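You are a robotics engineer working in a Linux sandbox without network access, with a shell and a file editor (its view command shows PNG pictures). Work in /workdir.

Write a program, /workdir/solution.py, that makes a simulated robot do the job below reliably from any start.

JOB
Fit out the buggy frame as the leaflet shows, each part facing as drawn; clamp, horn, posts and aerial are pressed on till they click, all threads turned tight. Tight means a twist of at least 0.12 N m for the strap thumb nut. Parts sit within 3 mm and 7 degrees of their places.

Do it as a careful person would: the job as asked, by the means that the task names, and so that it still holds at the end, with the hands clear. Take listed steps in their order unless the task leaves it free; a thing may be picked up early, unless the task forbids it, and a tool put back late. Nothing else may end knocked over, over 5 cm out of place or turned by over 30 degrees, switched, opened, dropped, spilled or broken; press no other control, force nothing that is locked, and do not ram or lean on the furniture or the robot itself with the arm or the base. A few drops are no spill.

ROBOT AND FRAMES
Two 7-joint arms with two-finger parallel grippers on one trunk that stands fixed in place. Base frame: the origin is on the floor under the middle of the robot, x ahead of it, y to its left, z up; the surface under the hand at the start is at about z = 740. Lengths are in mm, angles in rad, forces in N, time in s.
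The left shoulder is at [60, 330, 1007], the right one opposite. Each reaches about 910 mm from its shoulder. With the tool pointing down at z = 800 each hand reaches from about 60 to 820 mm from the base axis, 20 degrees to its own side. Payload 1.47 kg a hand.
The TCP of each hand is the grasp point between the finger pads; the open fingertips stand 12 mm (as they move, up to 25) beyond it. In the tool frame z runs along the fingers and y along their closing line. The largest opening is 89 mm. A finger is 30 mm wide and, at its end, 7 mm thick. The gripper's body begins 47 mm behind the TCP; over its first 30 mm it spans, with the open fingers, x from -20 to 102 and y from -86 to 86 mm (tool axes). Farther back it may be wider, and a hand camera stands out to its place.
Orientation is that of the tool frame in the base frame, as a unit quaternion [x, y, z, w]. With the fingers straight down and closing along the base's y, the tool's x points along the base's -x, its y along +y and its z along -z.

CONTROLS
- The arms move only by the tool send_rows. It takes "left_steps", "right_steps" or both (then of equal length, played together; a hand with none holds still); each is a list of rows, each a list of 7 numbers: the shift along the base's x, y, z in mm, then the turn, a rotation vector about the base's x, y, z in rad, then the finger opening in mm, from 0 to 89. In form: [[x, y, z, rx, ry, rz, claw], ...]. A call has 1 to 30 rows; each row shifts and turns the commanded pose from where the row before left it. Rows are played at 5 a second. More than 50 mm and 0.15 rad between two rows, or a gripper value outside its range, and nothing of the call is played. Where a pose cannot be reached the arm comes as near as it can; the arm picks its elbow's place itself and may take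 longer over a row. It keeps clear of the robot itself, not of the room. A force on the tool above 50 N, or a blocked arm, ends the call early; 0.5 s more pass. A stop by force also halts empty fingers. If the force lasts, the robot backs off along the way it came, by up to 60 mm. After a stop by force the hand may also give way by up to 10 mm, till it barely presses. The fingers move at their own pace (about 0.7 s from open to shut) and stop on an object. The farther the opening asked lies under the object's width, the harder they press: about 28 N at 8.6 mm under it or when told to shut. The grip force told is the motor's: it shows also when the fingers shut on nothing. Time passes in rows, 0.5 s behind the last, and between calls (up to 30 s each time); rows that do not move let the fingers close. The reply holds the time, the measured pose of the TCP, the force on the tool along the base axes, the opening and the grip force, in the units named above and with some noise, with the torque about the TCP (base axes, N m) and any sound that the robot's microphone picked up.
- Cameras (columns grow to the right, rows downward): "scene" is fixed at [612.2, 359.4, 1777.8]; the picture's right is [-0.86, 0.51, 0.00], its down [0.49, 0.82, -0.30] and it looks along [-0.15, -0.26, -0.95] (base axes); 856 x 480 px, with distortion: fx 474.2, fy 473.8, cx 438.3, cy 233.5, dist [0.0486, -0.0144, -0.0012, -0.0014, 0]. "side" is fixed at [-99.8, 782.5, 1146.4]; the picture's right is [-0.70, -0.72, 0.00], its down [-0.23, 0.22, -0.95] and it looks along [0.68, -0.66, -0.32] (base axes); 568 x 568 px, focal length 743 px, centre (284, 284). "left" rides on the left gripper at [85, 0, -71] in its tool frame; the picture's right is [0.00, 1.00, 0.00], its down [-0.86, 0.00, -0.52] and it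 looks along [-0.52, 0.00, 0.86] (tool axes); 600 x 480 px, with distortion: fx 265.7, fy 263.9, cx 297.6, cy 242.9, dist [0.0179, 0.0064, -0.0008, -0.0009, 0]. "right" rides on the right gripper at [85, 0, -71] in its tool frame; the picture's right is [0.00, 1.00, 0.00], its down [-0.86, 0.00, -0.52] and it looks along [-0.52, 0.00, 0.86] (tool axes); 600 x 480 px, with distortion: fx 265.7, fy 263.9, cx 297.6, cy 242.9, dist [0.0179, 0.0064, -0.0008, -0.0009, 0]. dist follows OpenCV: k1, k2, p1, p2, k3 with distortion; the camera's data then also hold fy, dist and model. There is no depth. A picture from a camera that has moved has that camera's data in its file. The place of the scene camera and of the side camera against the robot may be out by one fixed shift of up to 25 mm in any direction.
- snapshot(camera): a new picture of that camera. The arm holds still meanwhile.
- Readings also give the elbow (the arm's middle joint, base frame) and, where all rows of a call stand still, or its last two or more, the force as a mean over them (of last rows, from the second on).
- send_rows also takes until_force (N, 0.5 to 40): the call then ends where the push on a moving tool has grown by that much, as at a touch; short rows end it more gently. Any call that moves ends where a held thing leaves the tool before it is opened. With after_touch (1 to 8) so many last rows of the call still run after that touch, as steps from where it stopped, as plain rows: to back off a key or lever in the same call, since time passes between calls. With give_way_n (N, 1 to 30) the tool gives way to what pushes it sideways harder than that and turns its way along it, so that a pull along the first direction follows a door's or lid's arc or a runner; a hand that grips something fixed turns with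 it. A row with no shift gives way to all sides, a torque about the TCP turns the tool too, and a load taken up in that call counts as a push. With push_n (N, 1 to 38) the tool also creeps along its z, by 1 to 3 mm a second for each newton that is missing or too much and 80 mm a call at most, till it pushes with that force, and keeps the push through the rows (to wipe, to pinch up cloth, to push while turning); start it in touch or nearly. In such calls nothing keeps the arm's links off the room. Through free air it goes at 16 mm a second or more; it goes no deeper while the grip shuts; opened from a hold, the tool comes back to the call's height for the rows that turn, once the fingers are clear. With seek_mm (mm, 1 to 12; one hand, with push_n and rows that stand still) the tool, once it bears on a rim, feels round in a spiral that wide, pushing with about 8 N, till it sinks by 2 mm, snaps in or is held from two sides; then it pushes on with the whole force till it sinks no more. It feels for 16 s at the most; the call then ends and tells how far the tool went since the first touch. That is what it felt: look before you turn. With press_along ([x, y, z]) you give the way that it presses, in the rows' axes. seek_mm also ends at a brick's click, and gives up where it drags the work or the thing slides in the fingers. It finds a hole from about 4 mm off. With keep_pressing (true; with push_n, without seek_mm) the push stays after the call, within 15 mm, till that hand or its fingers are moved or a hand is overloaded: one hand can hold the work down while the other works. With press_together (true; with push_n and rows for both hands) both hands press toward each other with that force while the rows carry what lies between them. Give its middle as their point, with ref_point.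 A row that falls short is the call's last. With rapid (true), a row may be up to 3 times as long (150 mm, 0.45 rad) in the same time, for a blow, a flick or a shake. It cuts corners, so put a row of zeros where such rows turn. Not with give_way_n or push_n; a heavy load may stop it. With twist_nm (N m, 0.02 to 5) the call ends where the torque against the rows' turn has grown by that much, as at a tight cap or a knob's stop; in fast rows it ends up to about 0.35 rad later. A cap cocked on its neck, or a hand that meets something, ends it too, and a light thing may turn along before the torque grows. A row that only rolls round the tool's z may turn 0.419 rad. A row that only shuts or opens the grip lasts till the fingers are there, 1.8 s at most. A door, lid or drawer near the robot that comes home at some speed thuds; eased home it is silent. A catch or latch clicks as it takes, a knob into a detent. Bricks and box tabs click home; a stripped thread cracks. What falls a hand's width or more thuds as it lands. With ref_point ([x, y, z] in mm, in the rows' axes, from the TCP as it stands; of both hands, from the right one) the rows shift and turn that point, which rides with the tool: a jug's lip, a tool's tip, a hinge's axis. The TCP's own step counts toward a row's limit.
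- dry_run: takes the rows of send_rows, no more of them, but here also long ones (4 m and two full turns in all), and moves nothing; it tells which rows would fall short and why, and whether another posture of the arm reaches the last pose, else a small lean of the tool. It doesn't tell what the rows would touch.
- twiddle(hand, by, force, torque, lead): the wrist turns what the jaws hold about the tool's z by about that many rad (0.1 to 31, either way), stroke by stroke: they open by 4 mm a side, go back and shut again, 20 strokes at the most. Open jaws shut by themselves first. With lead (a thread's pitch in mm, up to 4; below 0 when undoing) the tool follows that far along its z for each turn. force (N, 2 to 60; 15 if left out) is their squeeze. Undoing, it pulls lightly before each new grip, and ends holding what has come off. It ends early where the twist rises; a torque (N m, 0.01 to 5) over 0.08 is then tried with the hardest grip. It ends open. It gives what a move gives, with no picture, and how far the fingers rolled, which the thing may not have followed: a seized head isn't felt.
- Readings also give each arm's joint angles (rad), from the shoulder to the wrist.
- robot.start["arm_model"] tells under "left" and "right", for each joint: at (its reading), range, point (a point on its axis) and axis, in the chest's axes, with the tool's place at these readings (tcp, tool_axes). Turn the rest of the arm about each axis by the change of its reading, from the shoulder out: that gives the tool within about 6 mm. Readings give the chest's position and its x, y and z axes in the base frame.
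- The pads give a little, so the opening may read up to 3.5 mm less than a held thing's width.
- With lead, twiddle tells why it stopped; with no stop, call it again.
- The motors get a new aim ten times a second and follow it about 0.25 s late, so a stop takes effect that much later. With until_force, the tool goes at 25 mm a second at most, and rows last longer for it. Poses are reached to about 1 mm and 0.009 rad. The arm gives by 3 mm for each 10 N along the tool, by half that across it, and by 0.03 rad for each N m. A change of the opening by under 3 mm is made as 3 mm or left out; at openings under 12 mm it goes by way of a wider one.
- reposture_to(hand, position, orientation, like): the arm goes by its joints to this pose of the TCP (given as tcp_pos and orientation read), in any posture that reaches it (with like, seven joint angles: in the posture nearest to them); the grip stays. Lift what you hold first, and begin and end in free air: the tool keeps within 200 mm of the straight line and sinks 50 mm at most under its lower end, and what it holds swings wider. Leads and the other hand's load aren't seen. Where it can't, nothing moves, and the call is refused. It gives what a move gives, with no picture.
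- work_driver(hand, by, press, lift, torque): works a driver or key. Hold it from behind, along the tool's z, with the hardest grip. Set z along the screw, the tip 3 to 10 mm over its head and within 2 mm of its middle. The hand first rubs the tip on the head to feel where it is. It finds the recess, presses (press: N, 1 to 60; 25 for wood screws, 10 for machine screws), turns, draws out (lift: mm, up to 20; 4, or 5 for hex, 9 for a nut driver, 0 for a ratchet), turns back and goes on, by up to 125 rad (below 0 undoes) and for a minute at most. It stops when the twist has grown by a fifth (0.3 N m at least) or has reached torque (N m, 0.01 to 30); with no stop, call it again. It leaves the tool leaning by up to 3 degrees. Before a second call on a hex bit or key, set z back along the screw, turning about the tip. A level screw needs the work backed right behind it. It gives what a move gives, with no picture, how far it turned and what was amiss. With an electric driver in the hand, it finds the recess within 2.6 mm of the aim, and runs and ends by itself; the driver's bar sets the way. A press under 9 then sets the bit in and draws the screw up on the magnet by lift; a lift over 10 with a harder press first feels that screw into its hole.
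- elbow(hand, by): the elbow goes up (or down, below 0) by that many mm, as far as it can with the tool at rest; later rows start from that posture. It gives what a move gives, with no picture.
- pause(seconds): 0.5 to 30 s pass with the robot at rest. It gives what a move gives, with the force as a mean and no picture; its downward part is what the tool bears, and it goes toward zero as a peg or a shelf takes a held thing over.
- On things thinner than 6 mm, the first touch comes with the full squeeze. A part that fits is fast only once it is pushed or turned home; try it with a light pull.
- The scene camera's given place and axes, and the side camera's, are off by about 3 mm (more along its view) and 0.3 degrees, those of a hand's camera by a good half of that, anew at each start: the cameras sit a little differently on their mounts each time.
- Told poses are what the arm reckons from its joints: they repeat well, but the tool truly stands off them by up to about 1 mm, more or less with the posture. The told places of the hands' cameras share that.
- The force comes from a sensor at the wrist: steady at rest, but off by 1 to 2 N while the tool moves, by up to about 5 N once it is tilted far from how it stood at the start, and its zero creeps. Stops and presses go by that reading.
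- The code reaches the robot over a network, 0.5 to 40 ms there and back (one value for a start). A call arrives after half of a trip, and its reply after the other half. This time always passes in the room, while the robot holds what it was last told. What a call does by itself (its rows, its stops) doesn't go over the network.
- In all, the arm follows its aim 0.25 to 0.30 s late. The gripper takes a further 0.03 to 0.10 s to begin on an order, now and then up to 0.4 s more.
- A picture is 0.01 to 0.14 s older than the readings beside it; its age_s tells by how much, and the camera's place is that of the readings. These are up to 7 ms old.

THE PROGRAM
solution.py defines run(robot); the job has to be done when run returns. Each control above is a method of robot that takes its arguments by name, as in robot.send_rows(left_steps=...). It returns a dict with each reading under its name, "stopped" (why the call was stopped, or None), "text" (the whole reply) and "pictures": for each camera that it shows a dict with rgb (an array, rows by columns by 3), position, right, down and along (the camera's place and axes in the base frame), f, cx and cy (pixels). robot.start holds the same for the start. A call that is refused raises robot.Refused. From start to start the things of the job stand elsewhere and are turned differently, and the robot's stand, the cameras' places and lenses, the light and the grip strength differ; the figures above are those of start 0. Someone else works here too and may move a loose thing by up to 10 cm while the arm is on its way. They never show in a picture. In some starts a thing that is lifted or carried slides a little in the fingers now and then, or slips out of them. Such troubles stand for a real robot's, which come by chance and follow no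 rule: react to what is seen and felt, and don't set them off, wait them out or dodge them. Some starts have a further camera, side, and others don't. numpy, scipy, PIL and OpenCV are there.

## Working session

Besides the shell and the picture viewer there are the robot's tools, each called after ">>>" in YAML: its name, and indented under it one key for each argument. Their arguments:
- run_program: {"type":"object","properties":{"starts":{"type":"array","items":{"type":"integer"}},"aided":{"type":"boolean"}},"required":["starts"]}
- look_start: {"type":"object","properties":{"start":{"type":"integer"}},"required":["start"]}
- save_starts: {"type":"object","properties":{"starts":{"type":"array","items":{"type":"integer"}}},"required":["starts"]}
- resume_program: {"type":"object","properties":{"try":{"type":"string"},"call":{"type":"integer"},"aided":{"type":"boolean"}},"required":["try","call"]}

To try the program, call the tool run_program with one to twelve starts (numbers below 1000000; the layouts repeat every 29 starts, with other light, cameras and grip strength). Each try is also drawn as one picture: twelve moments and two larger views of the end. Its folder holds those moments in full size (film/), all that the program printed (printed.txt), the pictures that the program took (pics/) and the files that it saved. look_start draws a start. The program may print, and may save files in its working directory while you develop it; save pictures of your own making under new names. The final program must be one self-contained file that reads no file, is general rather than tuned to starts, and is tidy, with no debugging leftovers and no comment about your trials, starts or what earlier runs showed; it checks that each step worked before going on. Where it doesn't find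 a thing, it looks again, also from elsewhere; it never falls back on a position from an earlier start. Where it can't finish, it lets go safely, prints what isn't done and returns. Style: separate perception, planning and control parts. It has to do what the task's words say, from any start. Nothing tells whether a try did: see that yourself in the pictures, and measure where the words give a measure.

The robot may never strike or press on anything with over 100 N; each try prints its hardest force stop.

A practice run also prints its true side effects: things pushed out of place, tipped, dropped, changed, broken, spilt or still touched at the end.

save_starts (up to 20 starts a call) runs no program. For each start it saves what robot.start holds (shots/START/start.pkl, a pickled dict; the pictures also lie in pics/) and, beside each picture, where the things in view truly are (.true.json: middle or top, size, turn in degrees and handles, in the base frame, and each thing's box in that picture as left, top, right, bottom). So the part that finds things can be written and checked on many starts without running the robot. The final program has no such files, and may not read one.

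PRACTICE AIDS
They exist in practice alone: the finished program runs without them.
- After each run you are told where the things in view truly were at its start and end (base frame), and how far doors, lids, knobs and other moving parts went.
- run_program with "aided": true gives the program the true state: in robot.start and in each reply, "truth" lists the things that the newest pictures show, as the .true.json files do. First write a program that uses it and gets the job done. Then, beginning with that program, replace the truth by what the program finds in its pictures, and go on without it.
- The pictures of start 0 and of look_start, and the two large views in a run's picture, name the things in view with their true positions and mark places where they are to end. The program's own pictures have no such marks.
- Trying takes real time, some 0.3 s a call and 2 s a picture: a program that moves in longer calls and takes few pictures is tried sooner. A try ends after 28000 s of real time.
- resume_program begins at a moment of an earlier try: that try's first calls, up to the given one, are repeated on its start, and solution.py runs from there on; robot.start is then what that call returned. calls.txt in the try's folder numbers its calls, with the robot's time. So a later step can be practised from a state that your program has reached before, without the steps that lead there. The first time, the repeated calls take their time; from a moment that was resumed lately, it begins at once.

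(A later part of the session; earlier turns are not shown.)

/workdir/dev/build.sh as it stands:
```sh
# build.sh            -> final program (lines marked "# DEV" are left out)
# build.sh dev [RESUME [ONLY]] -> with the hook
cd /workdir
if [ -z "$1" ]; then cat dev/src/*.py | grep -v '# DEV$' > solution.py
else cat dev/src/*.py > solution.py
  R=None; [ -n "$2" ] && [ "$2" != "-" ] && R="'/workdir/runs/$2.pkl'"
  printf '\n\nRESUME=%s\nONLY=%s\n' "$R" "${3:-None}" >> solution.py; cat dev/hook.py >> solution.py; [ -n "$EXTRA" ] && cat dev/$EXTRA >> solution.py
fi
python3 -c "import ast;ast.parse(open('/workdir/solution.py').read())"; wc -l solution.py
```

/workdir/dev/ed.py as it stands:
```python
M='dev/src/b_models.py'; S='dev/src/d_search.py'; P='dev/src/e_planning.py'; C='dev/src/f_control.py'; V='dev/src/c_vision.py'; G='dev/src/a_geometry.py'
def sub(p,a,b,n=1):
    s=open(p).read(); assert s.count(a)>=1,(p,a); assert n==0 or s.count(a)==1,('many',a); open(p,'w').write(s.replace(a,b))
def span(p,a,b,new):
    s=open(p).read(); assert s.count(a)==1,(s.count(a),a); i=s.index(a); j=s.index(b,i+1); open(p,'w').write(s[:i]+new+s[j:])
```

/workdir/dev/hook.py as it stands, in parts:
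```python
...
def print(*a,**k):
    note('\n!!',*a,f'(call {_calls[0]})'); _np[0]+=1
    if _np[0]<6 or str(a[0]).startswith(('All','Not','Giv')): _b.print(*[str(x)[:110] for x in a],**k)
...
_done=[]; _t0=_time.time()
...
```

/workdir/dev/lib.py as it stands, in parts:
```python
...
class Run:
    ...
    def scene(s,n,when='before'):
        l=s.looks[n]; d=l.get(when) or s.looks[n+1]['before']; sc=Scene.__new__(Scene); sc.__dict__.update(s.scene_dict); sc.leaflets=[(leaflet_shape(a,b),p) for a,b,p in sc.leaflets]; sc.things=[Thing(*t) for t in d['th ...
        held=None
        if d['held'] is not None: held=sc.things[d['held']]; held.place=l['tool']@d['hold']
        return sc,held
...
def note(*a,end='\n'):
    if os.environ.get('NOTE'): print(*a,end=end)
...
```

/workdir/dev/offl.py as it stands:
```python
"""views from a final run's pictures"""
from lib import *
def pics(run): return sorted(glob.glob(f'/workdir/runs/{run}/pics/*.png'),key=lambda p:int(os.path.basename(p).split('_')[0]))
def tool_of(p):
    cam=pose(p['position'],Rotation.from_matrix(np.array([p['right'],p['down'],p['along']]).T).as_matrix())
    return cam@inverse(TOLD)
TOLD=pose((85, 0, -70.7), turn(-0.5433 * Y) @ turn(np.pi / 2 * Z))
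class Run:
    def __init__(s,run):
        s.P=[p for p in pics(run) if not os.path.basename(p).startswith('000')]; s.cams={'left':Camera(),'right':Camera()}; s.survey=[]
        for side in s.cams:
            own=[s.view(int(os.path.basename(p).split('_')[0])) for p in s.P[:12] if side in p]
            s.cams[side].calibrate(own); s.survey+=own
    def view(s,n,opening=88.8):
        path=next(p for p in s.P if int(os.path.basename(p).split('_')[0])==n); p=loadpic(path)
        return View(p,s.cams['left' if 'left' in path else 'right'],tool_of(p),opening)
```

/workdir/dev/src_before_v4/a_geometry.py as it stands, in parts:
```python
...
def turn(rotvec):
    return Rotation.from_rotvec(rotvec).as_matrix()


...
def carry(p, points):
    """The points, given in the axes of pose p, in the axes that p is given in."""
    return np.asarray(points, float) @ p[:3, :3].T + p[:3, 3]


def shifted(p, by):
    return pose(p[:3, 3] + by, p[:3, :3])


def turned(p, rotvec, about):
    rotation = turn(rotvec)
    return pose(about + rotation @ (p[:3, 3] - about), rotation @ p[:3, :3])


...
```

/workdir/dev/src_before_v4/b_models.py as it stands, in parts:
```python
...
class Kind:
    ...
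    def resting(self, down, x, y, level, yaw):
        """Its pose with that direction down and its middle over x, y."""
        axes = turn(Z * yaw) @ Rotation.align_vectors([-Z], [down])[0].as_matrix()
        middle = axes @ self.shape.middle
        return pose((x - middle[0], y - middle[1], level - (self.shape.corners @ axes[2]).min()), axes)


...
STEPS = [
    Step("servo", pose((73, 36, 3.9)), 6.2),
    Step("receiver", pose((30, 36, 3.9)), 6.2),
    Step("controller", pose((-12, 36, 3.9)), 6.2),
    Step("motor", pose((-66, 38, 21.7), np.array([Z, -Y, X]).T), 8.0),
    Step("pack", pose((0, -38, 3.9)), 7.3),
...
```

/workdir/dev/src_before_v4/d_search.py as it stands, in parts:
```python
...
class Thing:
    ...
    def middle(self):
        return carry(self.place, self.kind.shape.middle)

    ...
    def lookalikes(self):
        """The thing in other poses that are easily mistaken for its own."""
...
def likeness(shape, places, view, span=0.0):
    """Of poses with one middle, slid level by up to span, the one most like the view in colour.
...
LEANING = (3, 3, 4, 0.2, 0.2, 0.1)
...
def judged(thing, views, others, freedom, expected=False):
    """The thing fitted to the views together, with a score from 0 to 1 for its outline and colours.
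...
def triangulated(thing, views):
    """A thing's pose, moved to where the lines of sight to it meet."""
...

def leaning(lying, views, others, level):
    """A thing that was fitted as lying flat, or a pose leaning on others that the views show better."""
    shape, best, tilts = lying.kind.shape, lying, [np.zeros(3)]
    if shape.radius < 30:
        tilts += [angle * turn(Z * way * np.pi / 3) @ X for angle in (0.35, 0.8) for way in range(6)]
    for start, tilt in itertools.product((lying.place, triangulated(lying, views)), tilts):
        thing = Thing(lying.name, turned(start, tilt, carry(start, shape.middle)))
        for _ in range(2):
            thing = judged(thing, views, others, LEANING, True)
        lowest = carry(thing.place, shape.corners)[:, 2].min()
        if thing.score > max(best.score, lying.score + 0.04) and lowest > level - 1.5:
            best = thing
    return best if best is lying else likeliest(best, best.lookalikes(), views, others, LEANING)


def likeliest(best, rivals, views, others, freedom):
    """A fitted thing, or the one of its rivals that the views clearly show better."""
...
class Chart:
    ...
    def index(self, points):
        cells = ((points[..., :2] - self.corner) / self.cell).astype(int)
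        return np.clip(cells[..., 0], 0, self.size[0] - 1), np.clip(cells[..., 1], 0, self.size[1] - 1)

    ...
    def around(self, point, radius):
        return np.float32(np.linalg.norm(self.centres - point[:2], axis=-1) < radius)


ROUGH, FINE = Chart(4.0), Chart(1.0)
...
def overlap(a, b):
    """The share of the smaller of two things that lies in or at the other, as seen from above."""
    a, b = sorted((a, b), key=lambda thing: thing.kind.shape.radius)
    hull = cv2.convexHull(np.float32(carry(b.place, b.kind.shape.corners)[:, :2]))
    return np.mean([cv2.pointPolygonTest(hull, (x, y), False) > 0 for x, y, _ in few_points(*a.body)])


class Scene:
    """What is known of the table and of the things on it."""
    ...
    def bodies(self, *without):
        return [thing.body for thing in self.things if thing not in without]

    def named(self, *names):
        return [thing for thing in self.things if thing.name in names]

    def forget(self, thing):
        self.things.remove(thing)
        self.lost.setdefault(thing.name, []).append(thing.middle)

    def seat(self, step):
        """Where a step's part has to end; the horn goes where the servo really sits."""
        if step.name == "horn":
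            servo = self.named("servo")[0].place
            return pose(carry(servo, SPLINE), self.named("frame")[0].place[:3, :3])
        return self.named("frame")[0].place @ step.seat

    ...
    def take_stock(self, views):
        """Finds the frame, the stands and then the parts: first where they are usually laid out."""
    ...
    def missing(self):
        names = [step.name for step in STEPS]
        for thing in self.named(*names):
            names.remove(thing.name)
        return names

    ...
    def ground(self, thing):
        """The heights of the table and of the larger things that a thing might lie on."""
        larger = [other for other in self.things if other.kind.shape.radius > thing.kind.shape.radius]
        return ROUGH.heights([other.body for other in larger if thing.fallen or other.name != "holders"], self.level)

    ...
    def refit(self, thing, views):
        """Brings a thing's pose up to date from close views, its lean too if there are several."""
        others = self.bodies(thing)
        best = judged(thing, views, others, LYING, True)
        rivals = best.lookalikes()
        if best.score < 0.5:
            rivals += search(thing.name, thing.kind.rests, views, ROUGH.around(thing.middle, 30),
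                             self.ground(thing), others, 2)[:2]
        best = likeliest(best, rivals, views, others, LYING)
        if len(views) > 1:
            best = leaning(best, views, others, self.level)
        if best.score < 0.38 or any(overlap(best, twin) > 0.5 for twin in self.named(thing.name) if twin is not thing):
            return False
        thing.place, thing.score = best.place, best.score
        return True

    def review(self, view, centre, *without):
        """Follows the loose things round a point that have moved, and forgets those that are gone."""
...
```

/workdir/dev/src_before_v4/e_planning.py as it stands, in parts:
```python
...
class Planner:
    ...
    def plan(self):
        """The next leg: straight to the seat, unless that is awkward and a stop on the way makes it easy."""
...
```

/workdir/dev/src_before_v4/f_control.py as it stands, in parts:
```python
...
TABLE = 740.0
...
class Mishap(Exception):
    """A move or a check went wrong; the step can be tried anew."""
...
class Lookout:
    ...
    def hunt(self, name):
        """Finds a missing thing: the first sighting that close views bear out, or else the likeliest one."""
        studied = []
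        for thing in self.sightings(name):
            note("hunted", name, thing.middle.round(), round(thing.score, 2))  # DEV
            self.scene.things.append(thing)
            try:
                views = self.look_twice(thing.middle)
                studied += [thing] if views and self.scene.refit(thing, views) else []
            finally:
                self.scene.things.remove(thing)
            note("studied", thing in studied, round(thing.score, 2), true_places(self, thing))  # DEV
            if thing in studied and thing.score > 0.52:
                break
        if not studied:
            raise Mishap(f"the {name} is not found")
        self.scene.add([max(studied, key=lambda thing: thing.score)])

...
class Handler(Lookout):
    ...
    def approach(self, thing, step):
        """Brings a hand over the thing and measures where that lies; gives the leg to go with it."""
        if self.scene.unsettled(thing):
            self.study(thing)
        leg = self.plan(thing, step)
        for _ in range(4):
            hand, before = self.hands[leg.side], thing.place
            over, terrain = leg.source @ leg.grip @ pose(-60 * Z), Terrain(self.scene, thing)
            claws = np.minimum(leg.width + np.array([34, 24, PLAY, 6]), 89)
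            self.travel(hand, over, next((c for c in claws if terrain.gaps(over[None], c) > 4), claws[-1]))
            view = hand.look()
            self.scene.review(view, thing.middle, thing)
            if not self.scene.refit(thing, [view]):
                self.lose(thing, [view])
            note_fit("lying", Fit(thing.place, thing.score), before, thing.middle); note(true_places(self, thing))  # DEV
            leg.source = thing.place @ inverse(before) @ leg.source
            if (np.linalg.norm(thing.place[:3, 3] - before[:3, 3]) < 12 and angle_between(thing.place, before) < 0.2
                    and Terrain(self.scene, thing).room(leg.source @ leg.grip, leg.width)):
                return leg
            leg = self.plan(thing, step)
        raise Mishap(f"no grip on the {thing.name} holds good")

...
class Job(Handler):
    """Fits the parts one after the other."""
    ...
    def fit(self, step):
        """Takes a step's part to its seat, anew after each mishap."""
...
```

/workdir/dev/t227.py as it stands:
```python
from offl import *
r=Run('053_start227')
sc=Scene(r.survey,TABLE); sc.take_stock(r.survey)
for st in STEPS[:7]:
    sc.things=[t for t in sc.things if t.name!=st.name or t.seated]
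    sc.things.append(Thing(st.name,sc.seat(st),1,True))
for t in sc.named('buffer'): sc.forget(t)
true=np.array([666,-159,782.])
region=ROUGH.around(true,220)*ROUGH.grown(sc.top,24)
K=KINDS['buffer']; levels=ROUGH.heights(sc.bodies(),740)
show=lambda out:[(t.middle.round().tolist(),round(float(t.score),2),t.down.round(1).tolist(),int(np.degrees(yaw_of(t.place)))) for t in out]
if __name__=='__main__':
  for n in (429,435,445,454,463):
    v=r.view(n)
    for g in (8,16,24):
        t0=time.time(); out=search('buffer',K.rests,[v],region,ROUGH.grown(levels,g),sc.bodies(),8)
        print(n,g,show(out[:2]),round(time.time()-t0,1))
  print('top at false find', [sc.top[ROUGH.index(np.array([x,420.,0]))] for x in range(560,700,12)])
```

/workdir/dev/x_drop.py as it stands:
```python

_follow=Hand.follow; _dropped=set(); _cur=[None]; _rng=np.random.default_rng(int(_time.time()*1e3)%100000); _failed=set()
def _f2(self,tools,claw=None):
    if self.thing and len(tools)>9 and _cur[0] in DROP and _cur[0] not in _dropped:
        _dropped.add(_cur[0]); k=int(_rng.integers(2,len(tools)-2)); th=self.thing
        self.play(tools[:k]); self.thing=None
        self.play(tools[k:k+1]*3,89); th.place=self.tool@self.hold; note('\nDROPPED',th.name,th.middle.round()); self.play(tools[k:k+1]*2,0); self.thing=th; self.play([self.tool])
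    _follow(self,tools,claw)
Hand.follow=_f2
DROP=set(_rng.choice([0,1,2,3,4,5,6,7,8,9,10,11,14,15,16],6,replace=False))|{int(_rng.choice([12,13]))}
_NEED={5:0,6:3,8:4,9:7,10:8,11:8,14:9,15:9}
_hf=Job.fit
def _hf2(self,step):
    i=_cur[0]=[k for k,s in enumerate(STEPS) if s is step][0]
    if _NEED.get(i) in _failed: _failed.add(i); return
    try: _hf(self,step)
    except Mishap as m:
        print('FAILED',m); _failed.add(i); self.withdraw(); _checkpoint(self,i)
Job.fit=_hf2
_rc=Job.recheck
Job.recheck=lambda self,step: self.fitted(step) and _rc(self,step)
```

```bash
cd /workdir && cat > dev/t227b.py <<'E'
from t227 import *
def cross_sighted(thing, views, others):
    kind, shape = thing.kind, thing.kind.shape
    out=[]
    for down in kind.rests:
        yaws=np.linspace(0,2*np.pi,int(2*np.pi*shape.radius/(3*shape.grain))+1,endpoint=False)
        lying=kind.resting(down,0,0,0,0)
        places=[turned(shifted(lying,thing.middle-carry(lying,shape.middle)),yaw*Z,thing.middle) for yaw in yaws]
        for view in views:
            g=Thing(thing.name,likeness(shape,places,view,40)[1])
            for _ in range(2): g=Thing(thing.name,triangulated(g,views))
            for _ in range(3): g=judged(g,views,others,LEANING,True)
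            out.append(g)
    return sorted(out,key=lambda t:-t.score)
others=sc.bodies()
starts=[K.resting(-Z,633,-161,740,np.radians(-126)),K.resting(-X,624,-164,740,np.radians(63)),K.resting(-Z,696,-176,740,np.radians(-70))]
for pair in ((429,432),(438,441),(448,451),(466,470)):
    vs=[r.view(n) for n in pair]
    for s in starts:
        th=Thing('buffer',s); sc.things.append(th); t0=time.time(); ok=sc.refit(th,vs); sc.things.remove(th); t1=time.time()
        print(pair,'refit',ok,show([th]),round(t1-t0,1),'| cross',show(cross_sighted(Thing('buffer',s),vs,others)[:2]),round(time.time()-t1,1))
E
cd dev && python3 t227b.py 2>&1; grep -n "grain" src/b_models.py | head -3
```

```text
(429, 432) refit False [([633.0, -161.0, 749.0], 0.0, [0.0, 0.0, -1.0], -126)] 1.8 | cross [([645.0, -179.0, 708.0], 0.35, [0.0, 0.0, -1.0], -98), ([644.0, -181.0, 703.0], 0.32, [0.0, 0.0, -1.0], -100)] 1.4
(429, 432) refit False [([624.0, -164.0, 760.0], 0.0, [-1.0, 0.0, 0.0], 63)] 1.7 | cross [([662.0, -175.0, 747.0], 0.49, [-1.0, 0.0, 0.0], 89), ([646.0, -180.0, 708.0], 0.36, [0.0, 0.0, -1.0], -97)] 1.4
(429, 432) refit False [([696.0, -176.0, 749.0], 0.0, [0.0, 0.0, -1.0], -70)] 1.1 | cross [([648.0, -173.0, 746.0], 0.44, [-1.0, 0.0, 0.0], 88), ([710.0, -153.0, 763.0], 0.32, [-1.0, 0.0, 0.0], 138)] 1.6
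(438, 441) refit False [([633.0, -161.0, 749.0], 0.0, [0.0, 0.0, -1.0], -126)] 2.2 | cross [([668.0, -160.0, 782.0], 0.72, [0.0, 0.0, -1.0], -82), ([653.0, -159.0, 783.0], 0.51, [0.0, 0.0, -1.0], -96)] 1.5
(438, 441) refit False [([624.0, -164.0, 760.0], 0.0, [-1.0, 0.0, 0.0], 63)] 2.0 | cross [([668.0, -160.0, 782.0], 0.72, [0.0, 0.0, -1.0], -82), ([654.0, -159.0, 783.0], 0.51, [0.0, 0.0, -1.0], -96)] 1.8
(438, 441) refit False [([696.0, -176.0, 749.0], 0.0, [0.0, 0.0, -1.0], -70)] 1.8 | cross [([681.0, -155.0, 782.0], 0.53, [0.0, 0.0, -1.0], -67), ([681.0, -155.0, 782.0], 0.53, [0.0, 0.0, -1.0], -67)] 1.7
(448, 451) refit False [([633.0, -161.0, 749.0], 0.0, [0.0, 0.0, -1.0], -126)] 1.9 | cross [([654.0, -159.0, 784.0], 0.5, [0.0, 0.0, -1.0], -96), ([667.0, -163.0, 788.0], 0.31, [-1.0, 0.0, 0.0], 81)] 1.6
(448, 451) refit False [([624.0, -164.0, 760.0], 0.0, [-1.0, 0.0, 0.0], 63)] 1.6 | cross [([663.0, -165.0, 773.0], 0.45, [0.0, 0.0, -1.0], -91), ([658.0, -158.0, 797.0], 0.3, [-1.0, 0.0, 0.0], 88)] 1.5
(448, 451) refit True [([667.0, -159.0, 783.0], 0.75, [0.0, 0.0, -1.0], -82)] 2.0 | cross [([691.0, -148.0, 786.0], 0.5, [-1.0, 0.0, 0.0], 97), ([686.0, -158.0, 779.0], 0.47, [0.0, 0.0, -1.0], -66)] 1.7
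(466, 470) refit True [([643.0, -158.0, 780.0], 0.42, [0.0, 0.0, -1.0], -108)] 2.8 | cross [([667.0, -159.0, 782.0], 0.75, [0.0, 0.0, -1.0], -82), ([671.0, -157.0, 788.0], 0.46, [-1.0, 0.0, 0.0], 93)] 1.6
(466, 470) refit True [([663.0, -169.0, 760.0], 0.41, [-1.0, 0.0, 0.0], 80)] 1.9 | cross [([667.0, -159.0, 782.0], 0.75, [0.0, 0.0, -1.0], -82), ([667.0, -159.0, 782.0], 0.75, [0.0, 0.0, -1.0], -82)] 1.7
(466, 470) refit True [([667.0, -159.0, 782.0], 0.74, [0.0, 0.0, -1.0], -82)] 1.5 | cross [([688.0, -152.0, 782.0], 0.43, [0.0, 0.0, -1.0], -59), ([670.0, -162.0, 782.0], 0.37, [-1.0, 0.0, 0.0], 95)] 1.6
```

```bash
cd /workdir && cmp solution.py dev/final_v3.py && sed -n '/^class Outline/,$p' dev/src/c_vision.py; grep -n "grain" dev/src/*.py | head -4
```

```text
class Outline:
    """The points of a shape's outline that a view shows, and the colour step across each."""

    def __init__(self, view, shape, place, others, most=700):
        eye = carry(inverse(place), view.eye)
        fronts = [((eye - shape.edge_points) * face).sum(1) > 0 for face in shape.edge_faces]
        chosen = np.flatnonzero(fronts[0] != fronts[1])
        chosen = chosen[view.holds(view.project(carry(place, shape.edge_points[chosen])), 4)]
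        if len(chosen) > 2 * most:
            chosen = chosen[np.linspace(0, len(chosen) - 1, 2 * most).astype(int)]
        local = shape.edge_points[chosen]
        points, runs = carry(place, local), shape.edge_runs[chosen] @ place[:3, :3].T
        pixels = view.project(points)
        along = unit(view.project(points + 0.1 * runs) - pixels)
        across = np.c_[along[:, 1], -along[:, 0]]
        sights = unit(points - view.eye)
        outward = unit(np.cross(runs, sights))
        bulge = (shape.edge_faces[0][chosen] + shape.edge_faces[1][chosen]) @ place[:3, :3].T
        outward *= np.sign((outward * bulge).sum(1))[:, None]
        across *= np.sign(((view.project(points + 0.1 * outward) - pixels) * across).sum(1))[:, None]
        distance = np.linalg.norm(points - view.eye, axis=1)
        pixel = (distance / view.focal[0])[:, None]
        rays = [unit(points + side * pixel * outward - view.eye) for side in (-0.3, 0.3, -1.2, 1.6)]
        depth, colour, body = [a.reshape(4, -1) for a in
                               cast([(shape, place)] + list(others), view.eye, np.vstack(rays))]
        keep = ((body[0] == 0) & (colour[0] == shape.colours[shape.edge_solids[chosen]])
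                & (depth[0] > distance - 2.5) & (depth[1] > distance - 1.5)
                & (colour[0] == colour[2]) & (colour[1] == colour[3]))
        step = (COLOURS[colour[0]] - COLOURS[colour[1]]) @ CONTRAST.T
        size = np.linalg.norm(step, axis=1)
        keep &= size > 25
        rounding = shape.rounding * ((shape.highs - shape.lows).min(1) > 5)[shape.edge_solids[chosen]]
        inset = rounding * np.maximum(2 * (outward * bulge).sum(1) / (bulge * bulge).sum(1) - 1, 0)
        points -= inset[:, None] * outward
        self.view, self.across = view, across[keep]
        self.local, self.pixels = carry(inverse(place), points[keep]), view.project(points[keep])
        self.filter = (step[keep] / size[keep, None] ** 2) @ CONTRAST
        self.size = size[keep]

    def strengths(self, reach):
        """How well the picture shows each colour step, at half pixels across the outline."""
        steps = np.arange(-2 * reach - 2, 2 * reach + 3) / 2
        along = np.c_[-self.across[:, 1], self.across[:, 0]]
        line = self.pixels[:, None] + steps[:, None] * self.across[:, None]
        colours = sum(self.view.sample(line + side * along[:, None]) for side in (-0.8, 0, 0.8)) / 3
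        profile = np.einsum("nsc,nc->ns", colours, self.filter)
        return (profile[:, :-4] + profile[:, 1:-3] - profile[:, 3:-1] - profile[:, 4:]) / 2

    def offsets(self, strengths, expected, window):
        """The place of the best step near the expected one, and how much it can be trusted."""
        reach = (strengths.shape[1] - 1) / 4
        steps = np.arange(strengths.shape[1]) / 2 - reach
        peaks = np.zeros_like(strengths)
        inner = strengths[:, 1:-1]
        peaks[:, 1:-1] = np.where((inner > strengths[:, :-2]) & (inner >= strengths[:, 2:]), inner, 0)
        best = (peaks * np.exp(-0.5 * ((steps - expected[:, None]) / window) ** 2)).argmax(1)
        best = np.clip(best, 1, len(steps) - 2)
        rows = np.arange(len(best))
        left, mid, right = (strengths[rows, best + k] for k in (-1, 0, 1))
        fine = np.clip(0.5 * (left - right) / np.minimum(left - 2 * mid + right, -1e-6), -1, 1)
        height = peaks[rows, best]
        trust = np.clip((height - 0.08) / 0.2, 0, 1) * np.clip(height * self.size / 25, 0, 1)
        return steps[best] + fine / 2, trust

    def slopes(self, place, pivot, axes):
        """Pixels across the outline for each mm along, and each rad about, the given axes."""
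        points = carry(place, self.local)
        base = self.view.project(points)
        pull = np.stack([((self.view.project(points + 0.01 * a) - base) * self.across).sum(1) * 100
                         for a in np.eye(3)], 1)
        return np.hstack([pull @ axes, np.cross(points - pivot, pull) @ axes])


@dataclass
class Fit:
    place: np.ndarray
    share: float = 0.0  # of the outline that was found where the pose puts it


def fit_pose(shape, start, views, freedom, others=(), axes=np.eye(3), pivot=None, reach=8, slack=0.0):
    """Moves a shape till its outline lies on the edges in the views.

    freedom says how far it may be off along (mm) and about (rad) the three axes, slack by how many
    pixels each view may be off. others holds, for each view, the bodies that may hide it or lie behind it.
    """
    freedom = np.maximum(np.r_[freedom, [slack] * 2 * len(views)], 1e-6)
    pivot = shape.middle if pivot is None else pivot
    views = [copy.copy(view) for view in views]
    place, moved, fit = start, np.zeros(len(freedom)), Fit(start)
    for stage_reach, window in ((reach, 2.0), (4, 1.5), (3, 1.2), (3, 1.0)):
        about = carry(place, pivot)
        outlines = [Outline(v, shape, place, o) for v, o in zip(views, others or [()] * len(views))]
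        slopes = [np.hstack([o.slopes(place, about, axes), np.kron(own, o.across)])
                  for o, own in zip(outlines, np.eye(len(views))) if len(o.local)]
        outlines = [o for o in outlines if len(o.local)]
        if sum(len(o.local) for o in outlines) < 8:
            return Fit(place)
        strengths = [o.strengths(stage_reach) for o in outlines]
        jacobian = np.vstack(slopes)
        step = np.zeros(len(freedom))
        if stage_reach > 4:
            step = best_step(np.vstack(strengths), jacobian, freedom, stage_reach)
        for _ in range(5):
            found = [o.offsets(s, j @ step, window) for o, s, j in zip(outlines, strengths, slopes)]
            offset, trust = (np.hstack(a) for a in zip(*found))
            miss = offset - jacobian @ step
            weight = trust / (1 + (miss / (0.5 * window)) ** 2) ** 2
            weight *= 4 / (1 + len(weight) / 150)
            normal = jacobian.T @ (jacobian * weight[:, None]) + np.diag(freedom ** -2)
            step = np.linalg.solve(normal, jacobian.T @ (weight * offset) - moved / freedom ** 2)
        moved += step
        place = shifted(turned(place, axes @ step[3:6], about), axes @ step[:3])
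        for view, shift in zip(views, step[6:].reshape(-1, 2)):
            view.centre = view.centre + shift
        found = (trust > 0.3) & (np.abs(offset - jacobian @ step) < 1.0)
        fit = Fit(place, found.mean())
    return fit


def best_step(strengths, jacobian, freedom, reach):
    """Of a grid of small moves, the one that brings most of the outline onto its edges."""
    if len(strengths) > 300:
        some = np.linspace(0, len(strengths) - 1, 300).astype(int)
        strengths, jacobian = strengths[some], jacobian[some]
    scaled = jacobian * freedom
    _, sizes, ways = np.linalg.svd(scaled / np.sqrt(len(scaled)), full_matrices=False)
    spans = np.minimum(2 * sizes[:3], 0.7 * reach)
    ticks = [np.linspace(-s, s, 2 * int(s / 0.7) + 1) * (s >= 0.7) / max(size, 1e-9)
             for s, size in zip(spans, sizes)]
    grid = np.stack(np.meshgrid(*ticks), -1).reshape(-1, 3) @ ways[:3]
    at = np.rint(2 * (grid @ scaled.T + reach)).astype(int)
    padded = np.pad(np.clip(strengths, 0, 0.45), ((0, 0), (1, 1)))
    scores = padded[np.arange(len(strengths)), np.clip(at + 1, 0, padded.shape[1] - 1)].mean(1)
    return grid[np.argmax(scores * (1 - 0.02 * (grid ** 2).sum(1)))] * freedom


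dev/src/a_geometry.py:133:        self.grain = np.clip(np.sqrt(len(self.skin)) * spacing / 35, 0.7, 6)
dev/src/d_search.py:69:    pitch = max(shape.grain, 0.7 * distance / view.focal[0])
dev/src/d_search.py:279:        yaws = np.linspace(0, period, int(period * reach / (3 * shape.grain)) + 1, endpoint=False)
```

```bash
cd /workdir && cat > dev/t227b.py <<'E'
from t227 import *
def settled(thing, views, others):
    for _ in range(2):
        thing = judged(thing, views, others, LEANING, True)
    return thing
def perched(thing, views, others, level):
    kind, shape, starts = thing.kind, thing.kind.shape, []
    yaws = np.linspace(0, 2 * np.pi, int(2 * shape.radius / shape.grain) + 1, endpoint=False)
    for down, rise, view in itertools.product(kind.rests, (16, 34), views[:2]):
        places = [kind.resting(down, *thing.middle[:2], level + rise, yaw) for yaw in yaws]
        starts.append(likeness(shape, places, view, 40)[1])
    best = Thing(thing.name, thing.place)
    for _ in range(5):
        fits = [settled(Thing(thing.name, start), views, others) for start in starts]
        top = max(fits, key=lambda fit: fit.score)
        if top.score < best.score + 0.02:
            break
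        best, length = top, top.place[:3, shape.lengthwise] * 0.2 * shape.radius
        starts = [shifted(turned(best.place, angle * Z, best.middle), way * length)
                  for angle, way in itertools.product((-0.22, 0, 0.22), (-1, 0, 1))]
    return best
others=sc.bodies()
starts=[K.resting(-Z,633,-161,740,np.radians(-126)),K.resting(-X,624,-164,740,np.radians(63)),K.resting(-Z,696,-176,740,np.radians(-70))]
for pair in ((429,432),(438,441),(448,451),(466,470)):
    vs=[r.view(n) for n in pair]
    for s in starts:
        t1=time.time()
        print(pair,show([perched(Thing('buffer',s),vs,others,740)]),round(time.time()-t1,1))
E
cd dev && python3 t227b.py 2>&1
```

```text
(429, 432) [([667.0, -160.0, 782.0], 0.75, [0.0, 0.0, -1.0], -82)] 5.0
(429, 432) [([667.0, -160.0, 782.0], 0.75, [0.0, 0.0, -1.0], -82)] 4.6
(429, 432) [([667.0, -160.0, 782.0], 0.75, [0.0, 0.0, -1.0], -82)] 6.5
(438, 441) [([668.0, -160.0, 782.0], 0.72, [0.0, 0.0, -1.0], -82)] 4.9
(438, 441) [([668.0, -160.0, 782.0], 0.72, [0.0, 0.0, -1.0], -82)] 4.0
(438, 441) [([668.0, -160.0, 782.0], 0.72, [0.0, 0.0, -1.0], -82)] 4.5
(448, 451) [([667.0, -159.0, 782.0], 0.77, [0.0, 0.0, -1.0], -82)] 4.8
(448, 451) [([667.0, -159.0, 782.0], 0.77, [0.0, 0.0, -1.0], -82)] 4.3
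(448, 451) [([667.0, -159.0, 782.0], 0.77, [0.0, 0.0, -1.0], -82)] 4.2
(466, 470) [([667.0, -159.0, 782.0], 0.75, [0.0, 0.0, -1.0], -82)] 5.3
(466, 470) [([667.0, -159.0, 782.0], 0.75, [0.0, 0.0, -1.0], -82)] 4.4
(466, 470) [([667.0, -159.0, 782.0], 0.75, [0.0, 0.0, -1.0], -82)] 4.2
```

```bash
cd /workdir && python3 - <<'E'
import sys; sys.path.insert(0,'dev')
from ed import *
sub(S,'''def leaning(lying, views, others, level):
    """A thing that was fitted as lying flat, or a pose leaning on others that the views show better."""
    shape, best, tilts = lying.kind.shape, lying, [np.zeros(3)]
    if shape.radius < 30:
        tilts += [angle * turn(Z * way * np.pi / 3) @ X for angle in (0.35, 0.8) for way in range(6)]
    for start, tilt in itertools.product((lying.place, triangulated(lying, views)), tilts):
        thing = Thing(lying.name, turned(start, tilt, carry(start, shape.middle)))
        for _ in range(2):
            thing = judged(thing, views, others, LEANING, True)
        lowest = carry(thing.place, shape.corners)[:, 2].min()
        if thing.score > max(best.score, lying.score + 0.04) and lowest > level - 1.5:
            best = thing
    return best if best is lying else likeliest(best, best.lookalikes(), views, others, LEANING)
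''','''def freely_fitted(name, starts, views, others, level):
    """The best fit, at any lean and height over the table, from some poses to start at."""
    best = Thing(name, starts[0])
    for start in starts:
        thing = Thing(name, start)
        for _ in range(2):
            thing = judged(thing, views, others, LEANING, True)
        if thing.score > best.score and carry(thing.place, thing.kind.shape.corners)[:, 2].min() > level - 1.5:
            best = thing
    return best


def leaning(lying, views, others, level):
    """A thing that was fitted as lying flat, or a pose leaning on others that the views show better."""
    shape, tilts = lying.kind.shape, [np.zeros(3)]
    if shape.radius < 30:
        tilts += [angle * turn(Z * way * np.pi / 3) @ X for angle in (0.35, 0.8) for way in range(6)]
    starts = [turned(start, tilt, carry(start, shape.middle))
              for start in (lying.place, triangulated(lying, views)) for tilt in tilts]
    best = freely_fitted(lying.name, starts, views, others, level)
    return likeliest(best, best.lookalikes(), views, others, LEANING) if best.score > lying.score + 0.04 else lying


def perched(poor, views, others, level):
    """A thing that was fitted poorly, or a pose on top of others near there that the views show clearly."""
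    kind, shape, best = poor.kind, poor.kind.shape, Thing(poor.name)
    yaws = np.linspace(0, 2 * np.pi, int(2 * shape.radius / shape.grain) + 1, endpoint=False)
    starts = [likeness(shape, [kind.resting(down, *poor.middle[:2], level + rise, yaw) for yaw in yaws], view, 40)[1]
              for down, rise, view in itertools.product(kind.rests, (16, 34), views[:2])]
    while (better := freely_fitted(poor.name, starts, views, others, level)).score > best.score + 0.02:
        best, stride = better, 0.2 * shape.radius * better.place[:3, shape.lengthwise]
        starts = [shifted(turned(best.place, angle * Z, best.middle), way * stride)
                  for angle, way in itertools.product((-0.22, 0, 0.22), (-1, 0, 1))]
    if best.score < max(0.62, poor.score + 0.08):
        return poor
    return likeliest(best, best.lookalikes(), views, others, LEANING)
''')
sub(S,'''            best = leaning(best, views, others, self.level)
        if best.score < 0.38 or any(overlap(best, twin) > 0.5 for twin in self.named(thing.name) if twin is not thing):
            return False
''','''            best = leaning(best, views, others, self.level)
            if best.score < 0.6 and (self.ground(thing) * ROUGH.around(thing.middle, 45)).max() > self.level + 10:
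                best = perched(best, views, others, self.level)
        if (best.score < 0.38 or not self.top[ROUGH.index(best.middle)]
                or any(overlap(best, twin) > 0.5 for twin in self.named(thing.name) if twin is not thing)):
            return False
''')
sub(C,'''            leg = self.plan(thing, step)
        raise Mishap(f"no grip on''','''            leg = self.plan(thing, step)
        self.scene.forget(thing)
        raise Mishap(f"no grip on''')
E
cat > dev/t227c.py <<'E'
from t227 import *
starts=[K.resting(-Z,633,-161,740,np.radians(-126)),K.resting(-X,624,-164,740,np.radians(63)),K.resting(-Z,696,-176,740,np.radians(-70))]
for pair in ((429,432),(438,441),(448,451),(466,470)):
    vs=[r.view(n) for n in pair]
    for s in starts[:2]:
        th=Thing('buffer',s); sc.things.append(th); t0=time.time(); ok=sc.refit(th,vs); sc.things.remove(th)
        print(pair,ok,show([th]),round(time.time()-t0,1))
# every part's distance from the edge of scene.top
for run in sorted(glob.glob('/workdir/runs/053_*')):
    q=Run(os.path.basename(run)); s=Scene(q.survey,TABLE); s.take_stock(q.survey)
    d=cv2.distanceTransform(s.top,cv2.DIST_L2,5)*4
    print(run[-3:],s.missing(),sorted((int(d[ROUGH.index(t.middle)]),t.name) for t in s.things)[:3])
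E
cd dev && python3 t227c.py 2>&1
```

```text
(429, 432) True [([667.0, -160.0, 782.0], 0.75, [0.0, 0.0, -1.0], -82)] 7.0
(429, 432) True [([667.0, -160.0, 782.0], 0.75, [0.0, 0.0, -1.0], -82)] 6.5
(438, 441) True [([668.0, -160.0, 782.0], 0.72, [0.0, 0.0, -1.0], -82)] 7.5
(438, 441) True [([668.0, -160.0, 782.0], 0.72, [0.0, 0.0, -1.0], -82)] 7.1
(448, 451) True [([667.0, -159.0, 782.0], 0.77, [0.0, 0.0, -1.0], -82)] 6.7
(448, 451) True [([667.0, -159.0, 782.0], 0.77, [0.0, 0.0, -1.0], -82)] 6.4
(466, 470) True [([667.0, -159.0, 782.0], 0.75, [0.0, 0.0, -1.0], -82)] 7.6
(466, 470) True [([667.0, -159.0, 782.0], 0.75, [0.0, 0.0, -1.0], -82)] 6.6
223 [] [(36, 'motor'), (56, 'nut'), (68, 'horn')]
224 [] [(32, 'clamp'), (68, 'buffer'), (80, 'brace')]
225 [] [(52, 'receiver'), (72, 'brace'), (80, 'clamp')]
226 [] [(12, 'motor'), (40, 'receiver'), (48, 'brace')]
227 [] [(48, 'controller'), (52, 'motor'), (60, 'clamp')]
228 [] [(32, 'clamp'), (60, 'receiver'), (60, 'servo')]
229 [] [(40, 'motor'), (52, 'controller'), (72, 'clamp')]
230 [] [(24, 'motor'), (60, 'brace'), (76, 'servo')]
231 [] [(32, 'servo'), (60, 'brace'), (80, 'pack')]
232 [] [(60, 'receiver'), (64, 'brace'), (64, 'motor')]
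```

```bash
cd /workdir && python3 - <<'E'
import sys; sys.path.insert(0,'dev')
from ed import *
sub(S,'''        if (best.score < 0.38 or not self.top[ROUGH.index(best.middle)]
                or any(overlap(best, twin) > 0.5 for twin in self.named(thing.name) if twin is not thing)):
''','''        if best.score < 0.38 or any(overlap(best, twin) > 0.5 for twin in self.named(thing.name) if twin is not thing):
''')
sub(C,'''            note("studied", thing in studied, round''','''            if not self.scene.top[ROUGH.index(thing.middle)]:  # the floor beyond the table's edge looks dark, too
                thing.score *= 0.6
            note("studied", thing in studied, round''')
E
cat > dev/x_late2.py <<'E'


# test hook: begin in mid-job (first DONE steps are seated), the next part is lost
DONE=7
_survey2=Job.survey
def _late(self):
    _survey2(self); sc=self.scene
    for i,st in enumerate(STEPS[:DONE]):
        sc.things=[t for t in sc.things if t.name!=st.name or t.seated]
        sc.things.append(Thing(st.name,sc.seat(st),1,True)); _done.append(i)
    sc.things=[t for t in sc.things if t.name!='buffer']; sc.lost['buffer']=[np.array([620,-110,800.])]
Job.survey=_late
E
EXTRA=x_late2.py bash dev/build.sh dev - '[7,8,9]'; sed -n 376,400p runs/053_start227/calls.txt | tr '\n' ';'; ls runs/053_start227/pics/*.png | xargs -n1 basename | sort -n | awk -F_ '$1>330 && $1<432' | tr '\n' ' '
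```

```text
2607 solution.py
376 573.2 s send_rows;377 574.8 s send_rows;378 576.2 s send_rows;379 577.1 s send_rows;380 577.1 s snapshot;381 578.4 s elbow;382 578.5 s dry_run;383 582.0 s send_rows;384 583.0 s send_rows;385 583.1 s dry_run;386 584.0 s send_rows;387 584.0 s snapshot;388 584.1 s dry_run;389 587.5 s send_rows;390 587.5 s snapshot;391 588.7 s dry_run;392 589.8 s send_rows;393 589.8 s snapshot;394 591.5 s dry_run;395 593.0 s send_rows;396 593.0 s snapshot;397 593.2 s dry_run;398 595.7 s send_rows;399 595.7 s snapshot;400 598.4 s dry_run;333_left.png 339_left.png 344_left.png 346_left.png 358_left.png 377_left.png 381_left.png 387_left.png 392_left.png 396_left.png 405_left.png 408_left.png 416_right.png 422_right.png 429_right.png 
```

```bash
cd /workdir && tail -3 runs/053_start227/calls.txt
```

```text
713 908.2 s snapshot
714 909.0 s dry_run
715 913.1 s send_rows
```

>>> resume_program:
  try: "053_start227"
  call: 715
  aided: true

```text
start 227: the program ran to its end; ended at 1216 s after 191 calls; force stops 0; side effects: none; picture: runs/054_start227/film.png
truly, at the start (base frame, mm): buggy motor middle [837.0, 334.0, 758.0], turned -134.0 degrees; speed controller middle [637.0, 335.0, 751.0], turned 48.0 degrees; receiver middle [537.0, 298.0, 749.0], turned 125.0 degrees; steering servo middle [461.0, -314.0, 762.0], turned 108.0 degrees; drive pack middle [497.0, 110.0, 751.0], turned -106.0 degrees; pack strap middle [558.0, -80.0, 749.0], turned -91.0 degrees; front buffer middle [628.0, 204.0, 749.0], turned -89.0 degrees; buffer brace middle [487.0, -99.0, 748.0], turned 126.0 degrees; short red damper stay middle [748.0, -243.0, 767.0], turned -76.0 degrees; tall blue damper stay middle [762.0, -297.0, 774.0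], turned -76.0 degrees; motor clamp middle [454.0, 320.0, 748.0], turned -79.0 degrees; strap thumb nut middle [479.0, -171.0, 746.0], turned 150.0 degrees; body post middle [639.0, -268.0, 778.0], turned -76.0 degrees; strap thumb nut middle [880.0, -225.0, 746.0], turned -177.0 degrees; body post middle [654.0, -326.0, 778.0], turned -76.0 degrees; servo horn middle [529.0, -265.0, 746.0], turned -44.0 degrees
truly, at the end (base frame, mm): buggy motor middle [719.0, 79.0, 762.0], turned -90.0 degrees; speed controller middle [716.0, 18.0, 755.0], turned 90.0 degrees; receiver middle [716.0, -24.0, 753.0], turned -90.0 degrees; steering servo middle [717.0, -66.0, 766.0], turned -90.0 degrees; drive pack middle [642.0, 6.0, 755.0], turned -90.0 degrees; pack strap middle [642.0, 6.0, 776.0], turned 90.0 degrees; front buffer middle [681.0, -181.0, 753.0], turned -90.0 degrees; buffer brace middle [680.0, -179.0, 770.0], turned -90.0 degrees; short red damper stay middle [748.0, -243.0, 767.0], turned -76.0 degrees; tall blue damper stay middle [762.0, -297.0, 774.0], turned -76.0 degrees; motor clamp middle [718.0, 73.0, 767.0], turned -90.0 degrees; strap thumb nut middle [479.0, -171.0, 746.0], turned 150.0 degrees; body post middle [639.0, -268.0, 778.0], turned -76.0 degrees; strap thumb nut middle [880.0, -225.0, 746.0], turned -177.0 degrees; body post middle [654.0, -326.0, 778.0], turned -76.0 degrees; servo horn middle [708.0, -76.0, 791.0], turned -89.0 degrees
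buffer: the fingers missed the buffer
buffer: the fingers missed the buffer
buffer: the fingers missed the buffer
All parts are fitted.
```

```bash
cd /workdir; grep -v '^$' runs/054_start227/log.txt | sed -n 1,45p | cut -c1-330
```

```text
#0 #1 #2 #3 #4 #5 #6 #7 #8 #9 #10 #11 missing ['servo', 'motor', 'pack', 'buffer']
<<stateS call 30 clock 961.9 real 651 cpu 47>>
#12 hunted buffer [ 392. -180.  760.] 0.52
#13 #14 studied False 0.31 TRUE [274.3  20.9  21.6] tilt 8/90 yaw -83.0/180
#15 hunted buffer [ 717. -180.  749.] 0.64
#16 #17 studied True 0.75 TRUE [-0.5 -0.8  1.3] tilt 8/7 yaw -83.0/-83
#18 #19 studied 0.81 -0.3 -0.1 0.0 | -0.0 0.0 0.1; TRUE [-0.2 -0.8  1.3] tilt 8/7 yaw -83.0/-83
#20 lying 0.72 -1.0 -1.2 0.1 | -0.0 0.0 -0.8; TRUE [0.8 0.5 1.1] tilt 8/7 yaw -83.0/-84
== buffer: right w40.8 last True square True cost 7.5 t=1051.4 [7, 0] missed by [-0.6  0.3  7. ]
!! buffer: the fingers missed the buffer (call 68)
hunted buffer [ 665. -159.  781.] 0.0
#21 #22 studied True 0.79 TRUE [-1.2 -0.9 -1. ] tilt 8/7 yaw -83.0/-83
#23 #24 studied 0.79 0.2 0.1 -0.0 | 0.0 -0.0 0.0; TRUE [-1.3 -1.  -1. ] tilt 8/7 yaw -83.0/-83
#25 lying 0.71 0.3 -0.3 -0.1 | -0.0 0.0 0.1; TRUE [-1.6 -0.7 -0.9] tilt 8/7 yaw -83.0/-83
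== buffer: right w40.8 last True square True cost 7.5 t=1072.4 [7, 0] missed by [0.5 0.7 5.4]
!! buffer: the fingers missed the buffer (call 86)
hunted buffer [ 668. -158.  783.] 0.0
#26 #27 studied True 0.76 TRUE [-1.6 -0.5 -0.8] tilt 8/7 yaw -83.0/-83
#28 #29 studied 0.79 -0.2 0.0 0.0 | 0.0 0.0 -0.0; TRUE [-1.4 -0.5 -0.9] tilt 8/7 yaw -83.0/-83
#30 lying 0.68 0.7 -0.0 0.1 | -0.0 -0.0 -0.1; TRUE [-2.1 -0.5 -0.9] tilt 8/7 yaw -83.0/-83
== buffer: right w40.8 last True square True cost 9.3 t=1092.5 [21, 20] missed by [-2.   1.1  5.3]
!! buffer: the fingers missed the buffer (call 105)
#31 hunted buffer [ 658. -169.  749.] 0.43
#32 #33 studied True 0.71 TRUE [-1.2 -0.6 -0.7] tilt 8/7 yaw -83.0/-83
#34 #35 studied 0.77 -0.2 0.0 -0.0 | 0.0 -0.0 0.1; TRUE [-1.  -0.6 -0.6] tilt 8/7 yaw -83.0/-83
#36 lying 0.75 -0.1 0.7 -0.0 | 0.0 -0.0 -0.0; TRUE [-0.9 -1.4 -0.6] tilt 8/7 yaw -83.0/-83
== buffer: right w40.8 last True square True cost 9.3 t=1120.2 [21, 20] grip 41.0 False
weight 0.4 #37 held 0.83 -0.3 -0.1 0.0 | -0.2 -0.2 0.2; TRUE [-0.7  0.  -0.6] tilt 7/7 yaw -83.0/-83
#38 frame 0.81 -0.1 -1.3 0.8 | 0.2 -0.0 -0.2; held 0.77 0.1 -0.0 -0.0 | 0.1 0.0 0.0; TRUE [-0.9 -0.4 -0.7] tilt 0/0 yaw -90.0/-90
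#39 frame 0.79 -0.2 0.0 0.0 | 0.0 0.0 0.0; held 0.76 -0.0 -0.0 -0.0 | -0.0 -0.0 0.0; TRUE [-0.5  0.  -1.1] tilt 0/0 yaw -90.0/-90
over [0.2 0.2] down [0.8 0.2 0.5]
#40 frame 0.79 -0.0 0.8 0.1 | 0.0 0.0 -0.0; seated 0.74 0.7 -0.2 0.1 | 0.0 0.0 0.1; TRUE [-0.8  0.3 -0.9] tilt 0/0 yaw -90.0/-90
<<state7 call 140 clock 1141.8 real 805 cpu 78>>
#41 lying 0.89 -0.3 -0.2 0.1 | 0.0 0.0 -0.0; TRUE [-0.8 -0.7  0.1] tilt 0/0 yaw -91.0/89
== strap: right w7.2 last True square True cost 2.1 t=1145.7 [0, 0] grip 8.2 False
weight 0.2 #42 held 0.62 0.0 -0.2 -0.1 | 0.0 -1.1 -0.2; TRUE [-1.2 -0.3 -0.1] tilt 0/1 yaw -91.0/89
#43 frame 0.75 -0.2 0.7 0.5 | -0.0 -0.0 0.1; held 0.78 -0.4 -0.1 0.1 | -0.1 2.4 0.3; TRUE [-1.  -1.4 -0.2] tilt 1/2 yaw 90.0/-90
#44 frame 0.77 0.0 -0.1 -0.0 | -0.0 0.0 -0.0; held 0.73 0.0 -0.1 0.0 | 0.0 -0.2 0.1; TRUE [-1.3 -1.  -0.1] tilt 1/0 yaw 90.0/-90
over [0.3 0.1] down [ 0.4 -0.5 -0.1]
#45 frame 0.82 0.2 0.1 -0.1 | -0.0 0.0 0.1; seated 0.79 0.2 -0.4 0.1 | 0.0 -0.0 0.3; TRUE [-1.5 -1.6 -2.3] tilt 0/0 yaw 90.0/-90
<<state8 call 160 clock 1169.5 real 834 cpu 80>>
#46 lying 0.85 -0.0 -1.5 0.0 | 0.0 -0.0 -0.3; TRUE [ 0.6 -0.   0.3] tilt 0/0 yaw 126.0/125
== brace: right w7.0 last True square True cost 1.9 t=1174.2 [0, 0] grip 8.2 False
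weight 0.0 #47 held 0.45 -1.0 -0.2 -0.0 | -0.0 0.0 -0.3; TRUE [1.5 0.5 0.8] tilt 0/0 yaw 125.0/126
#48 frame 0.66 0.3 -1.4 0.2 | -0.0 -0.0 -0.2; held 0.67 2.3 0.2 -0.1 | -0.0 3.6 0.2; TRUE [-1.8 -0.3 -0.5] tilt 0/4 yaw -90.0/-90
```

```bash
cd /workdir && EXTRA=x_drop.py bash dev/build.sh dev -
```

```text
2616 solution.py
```

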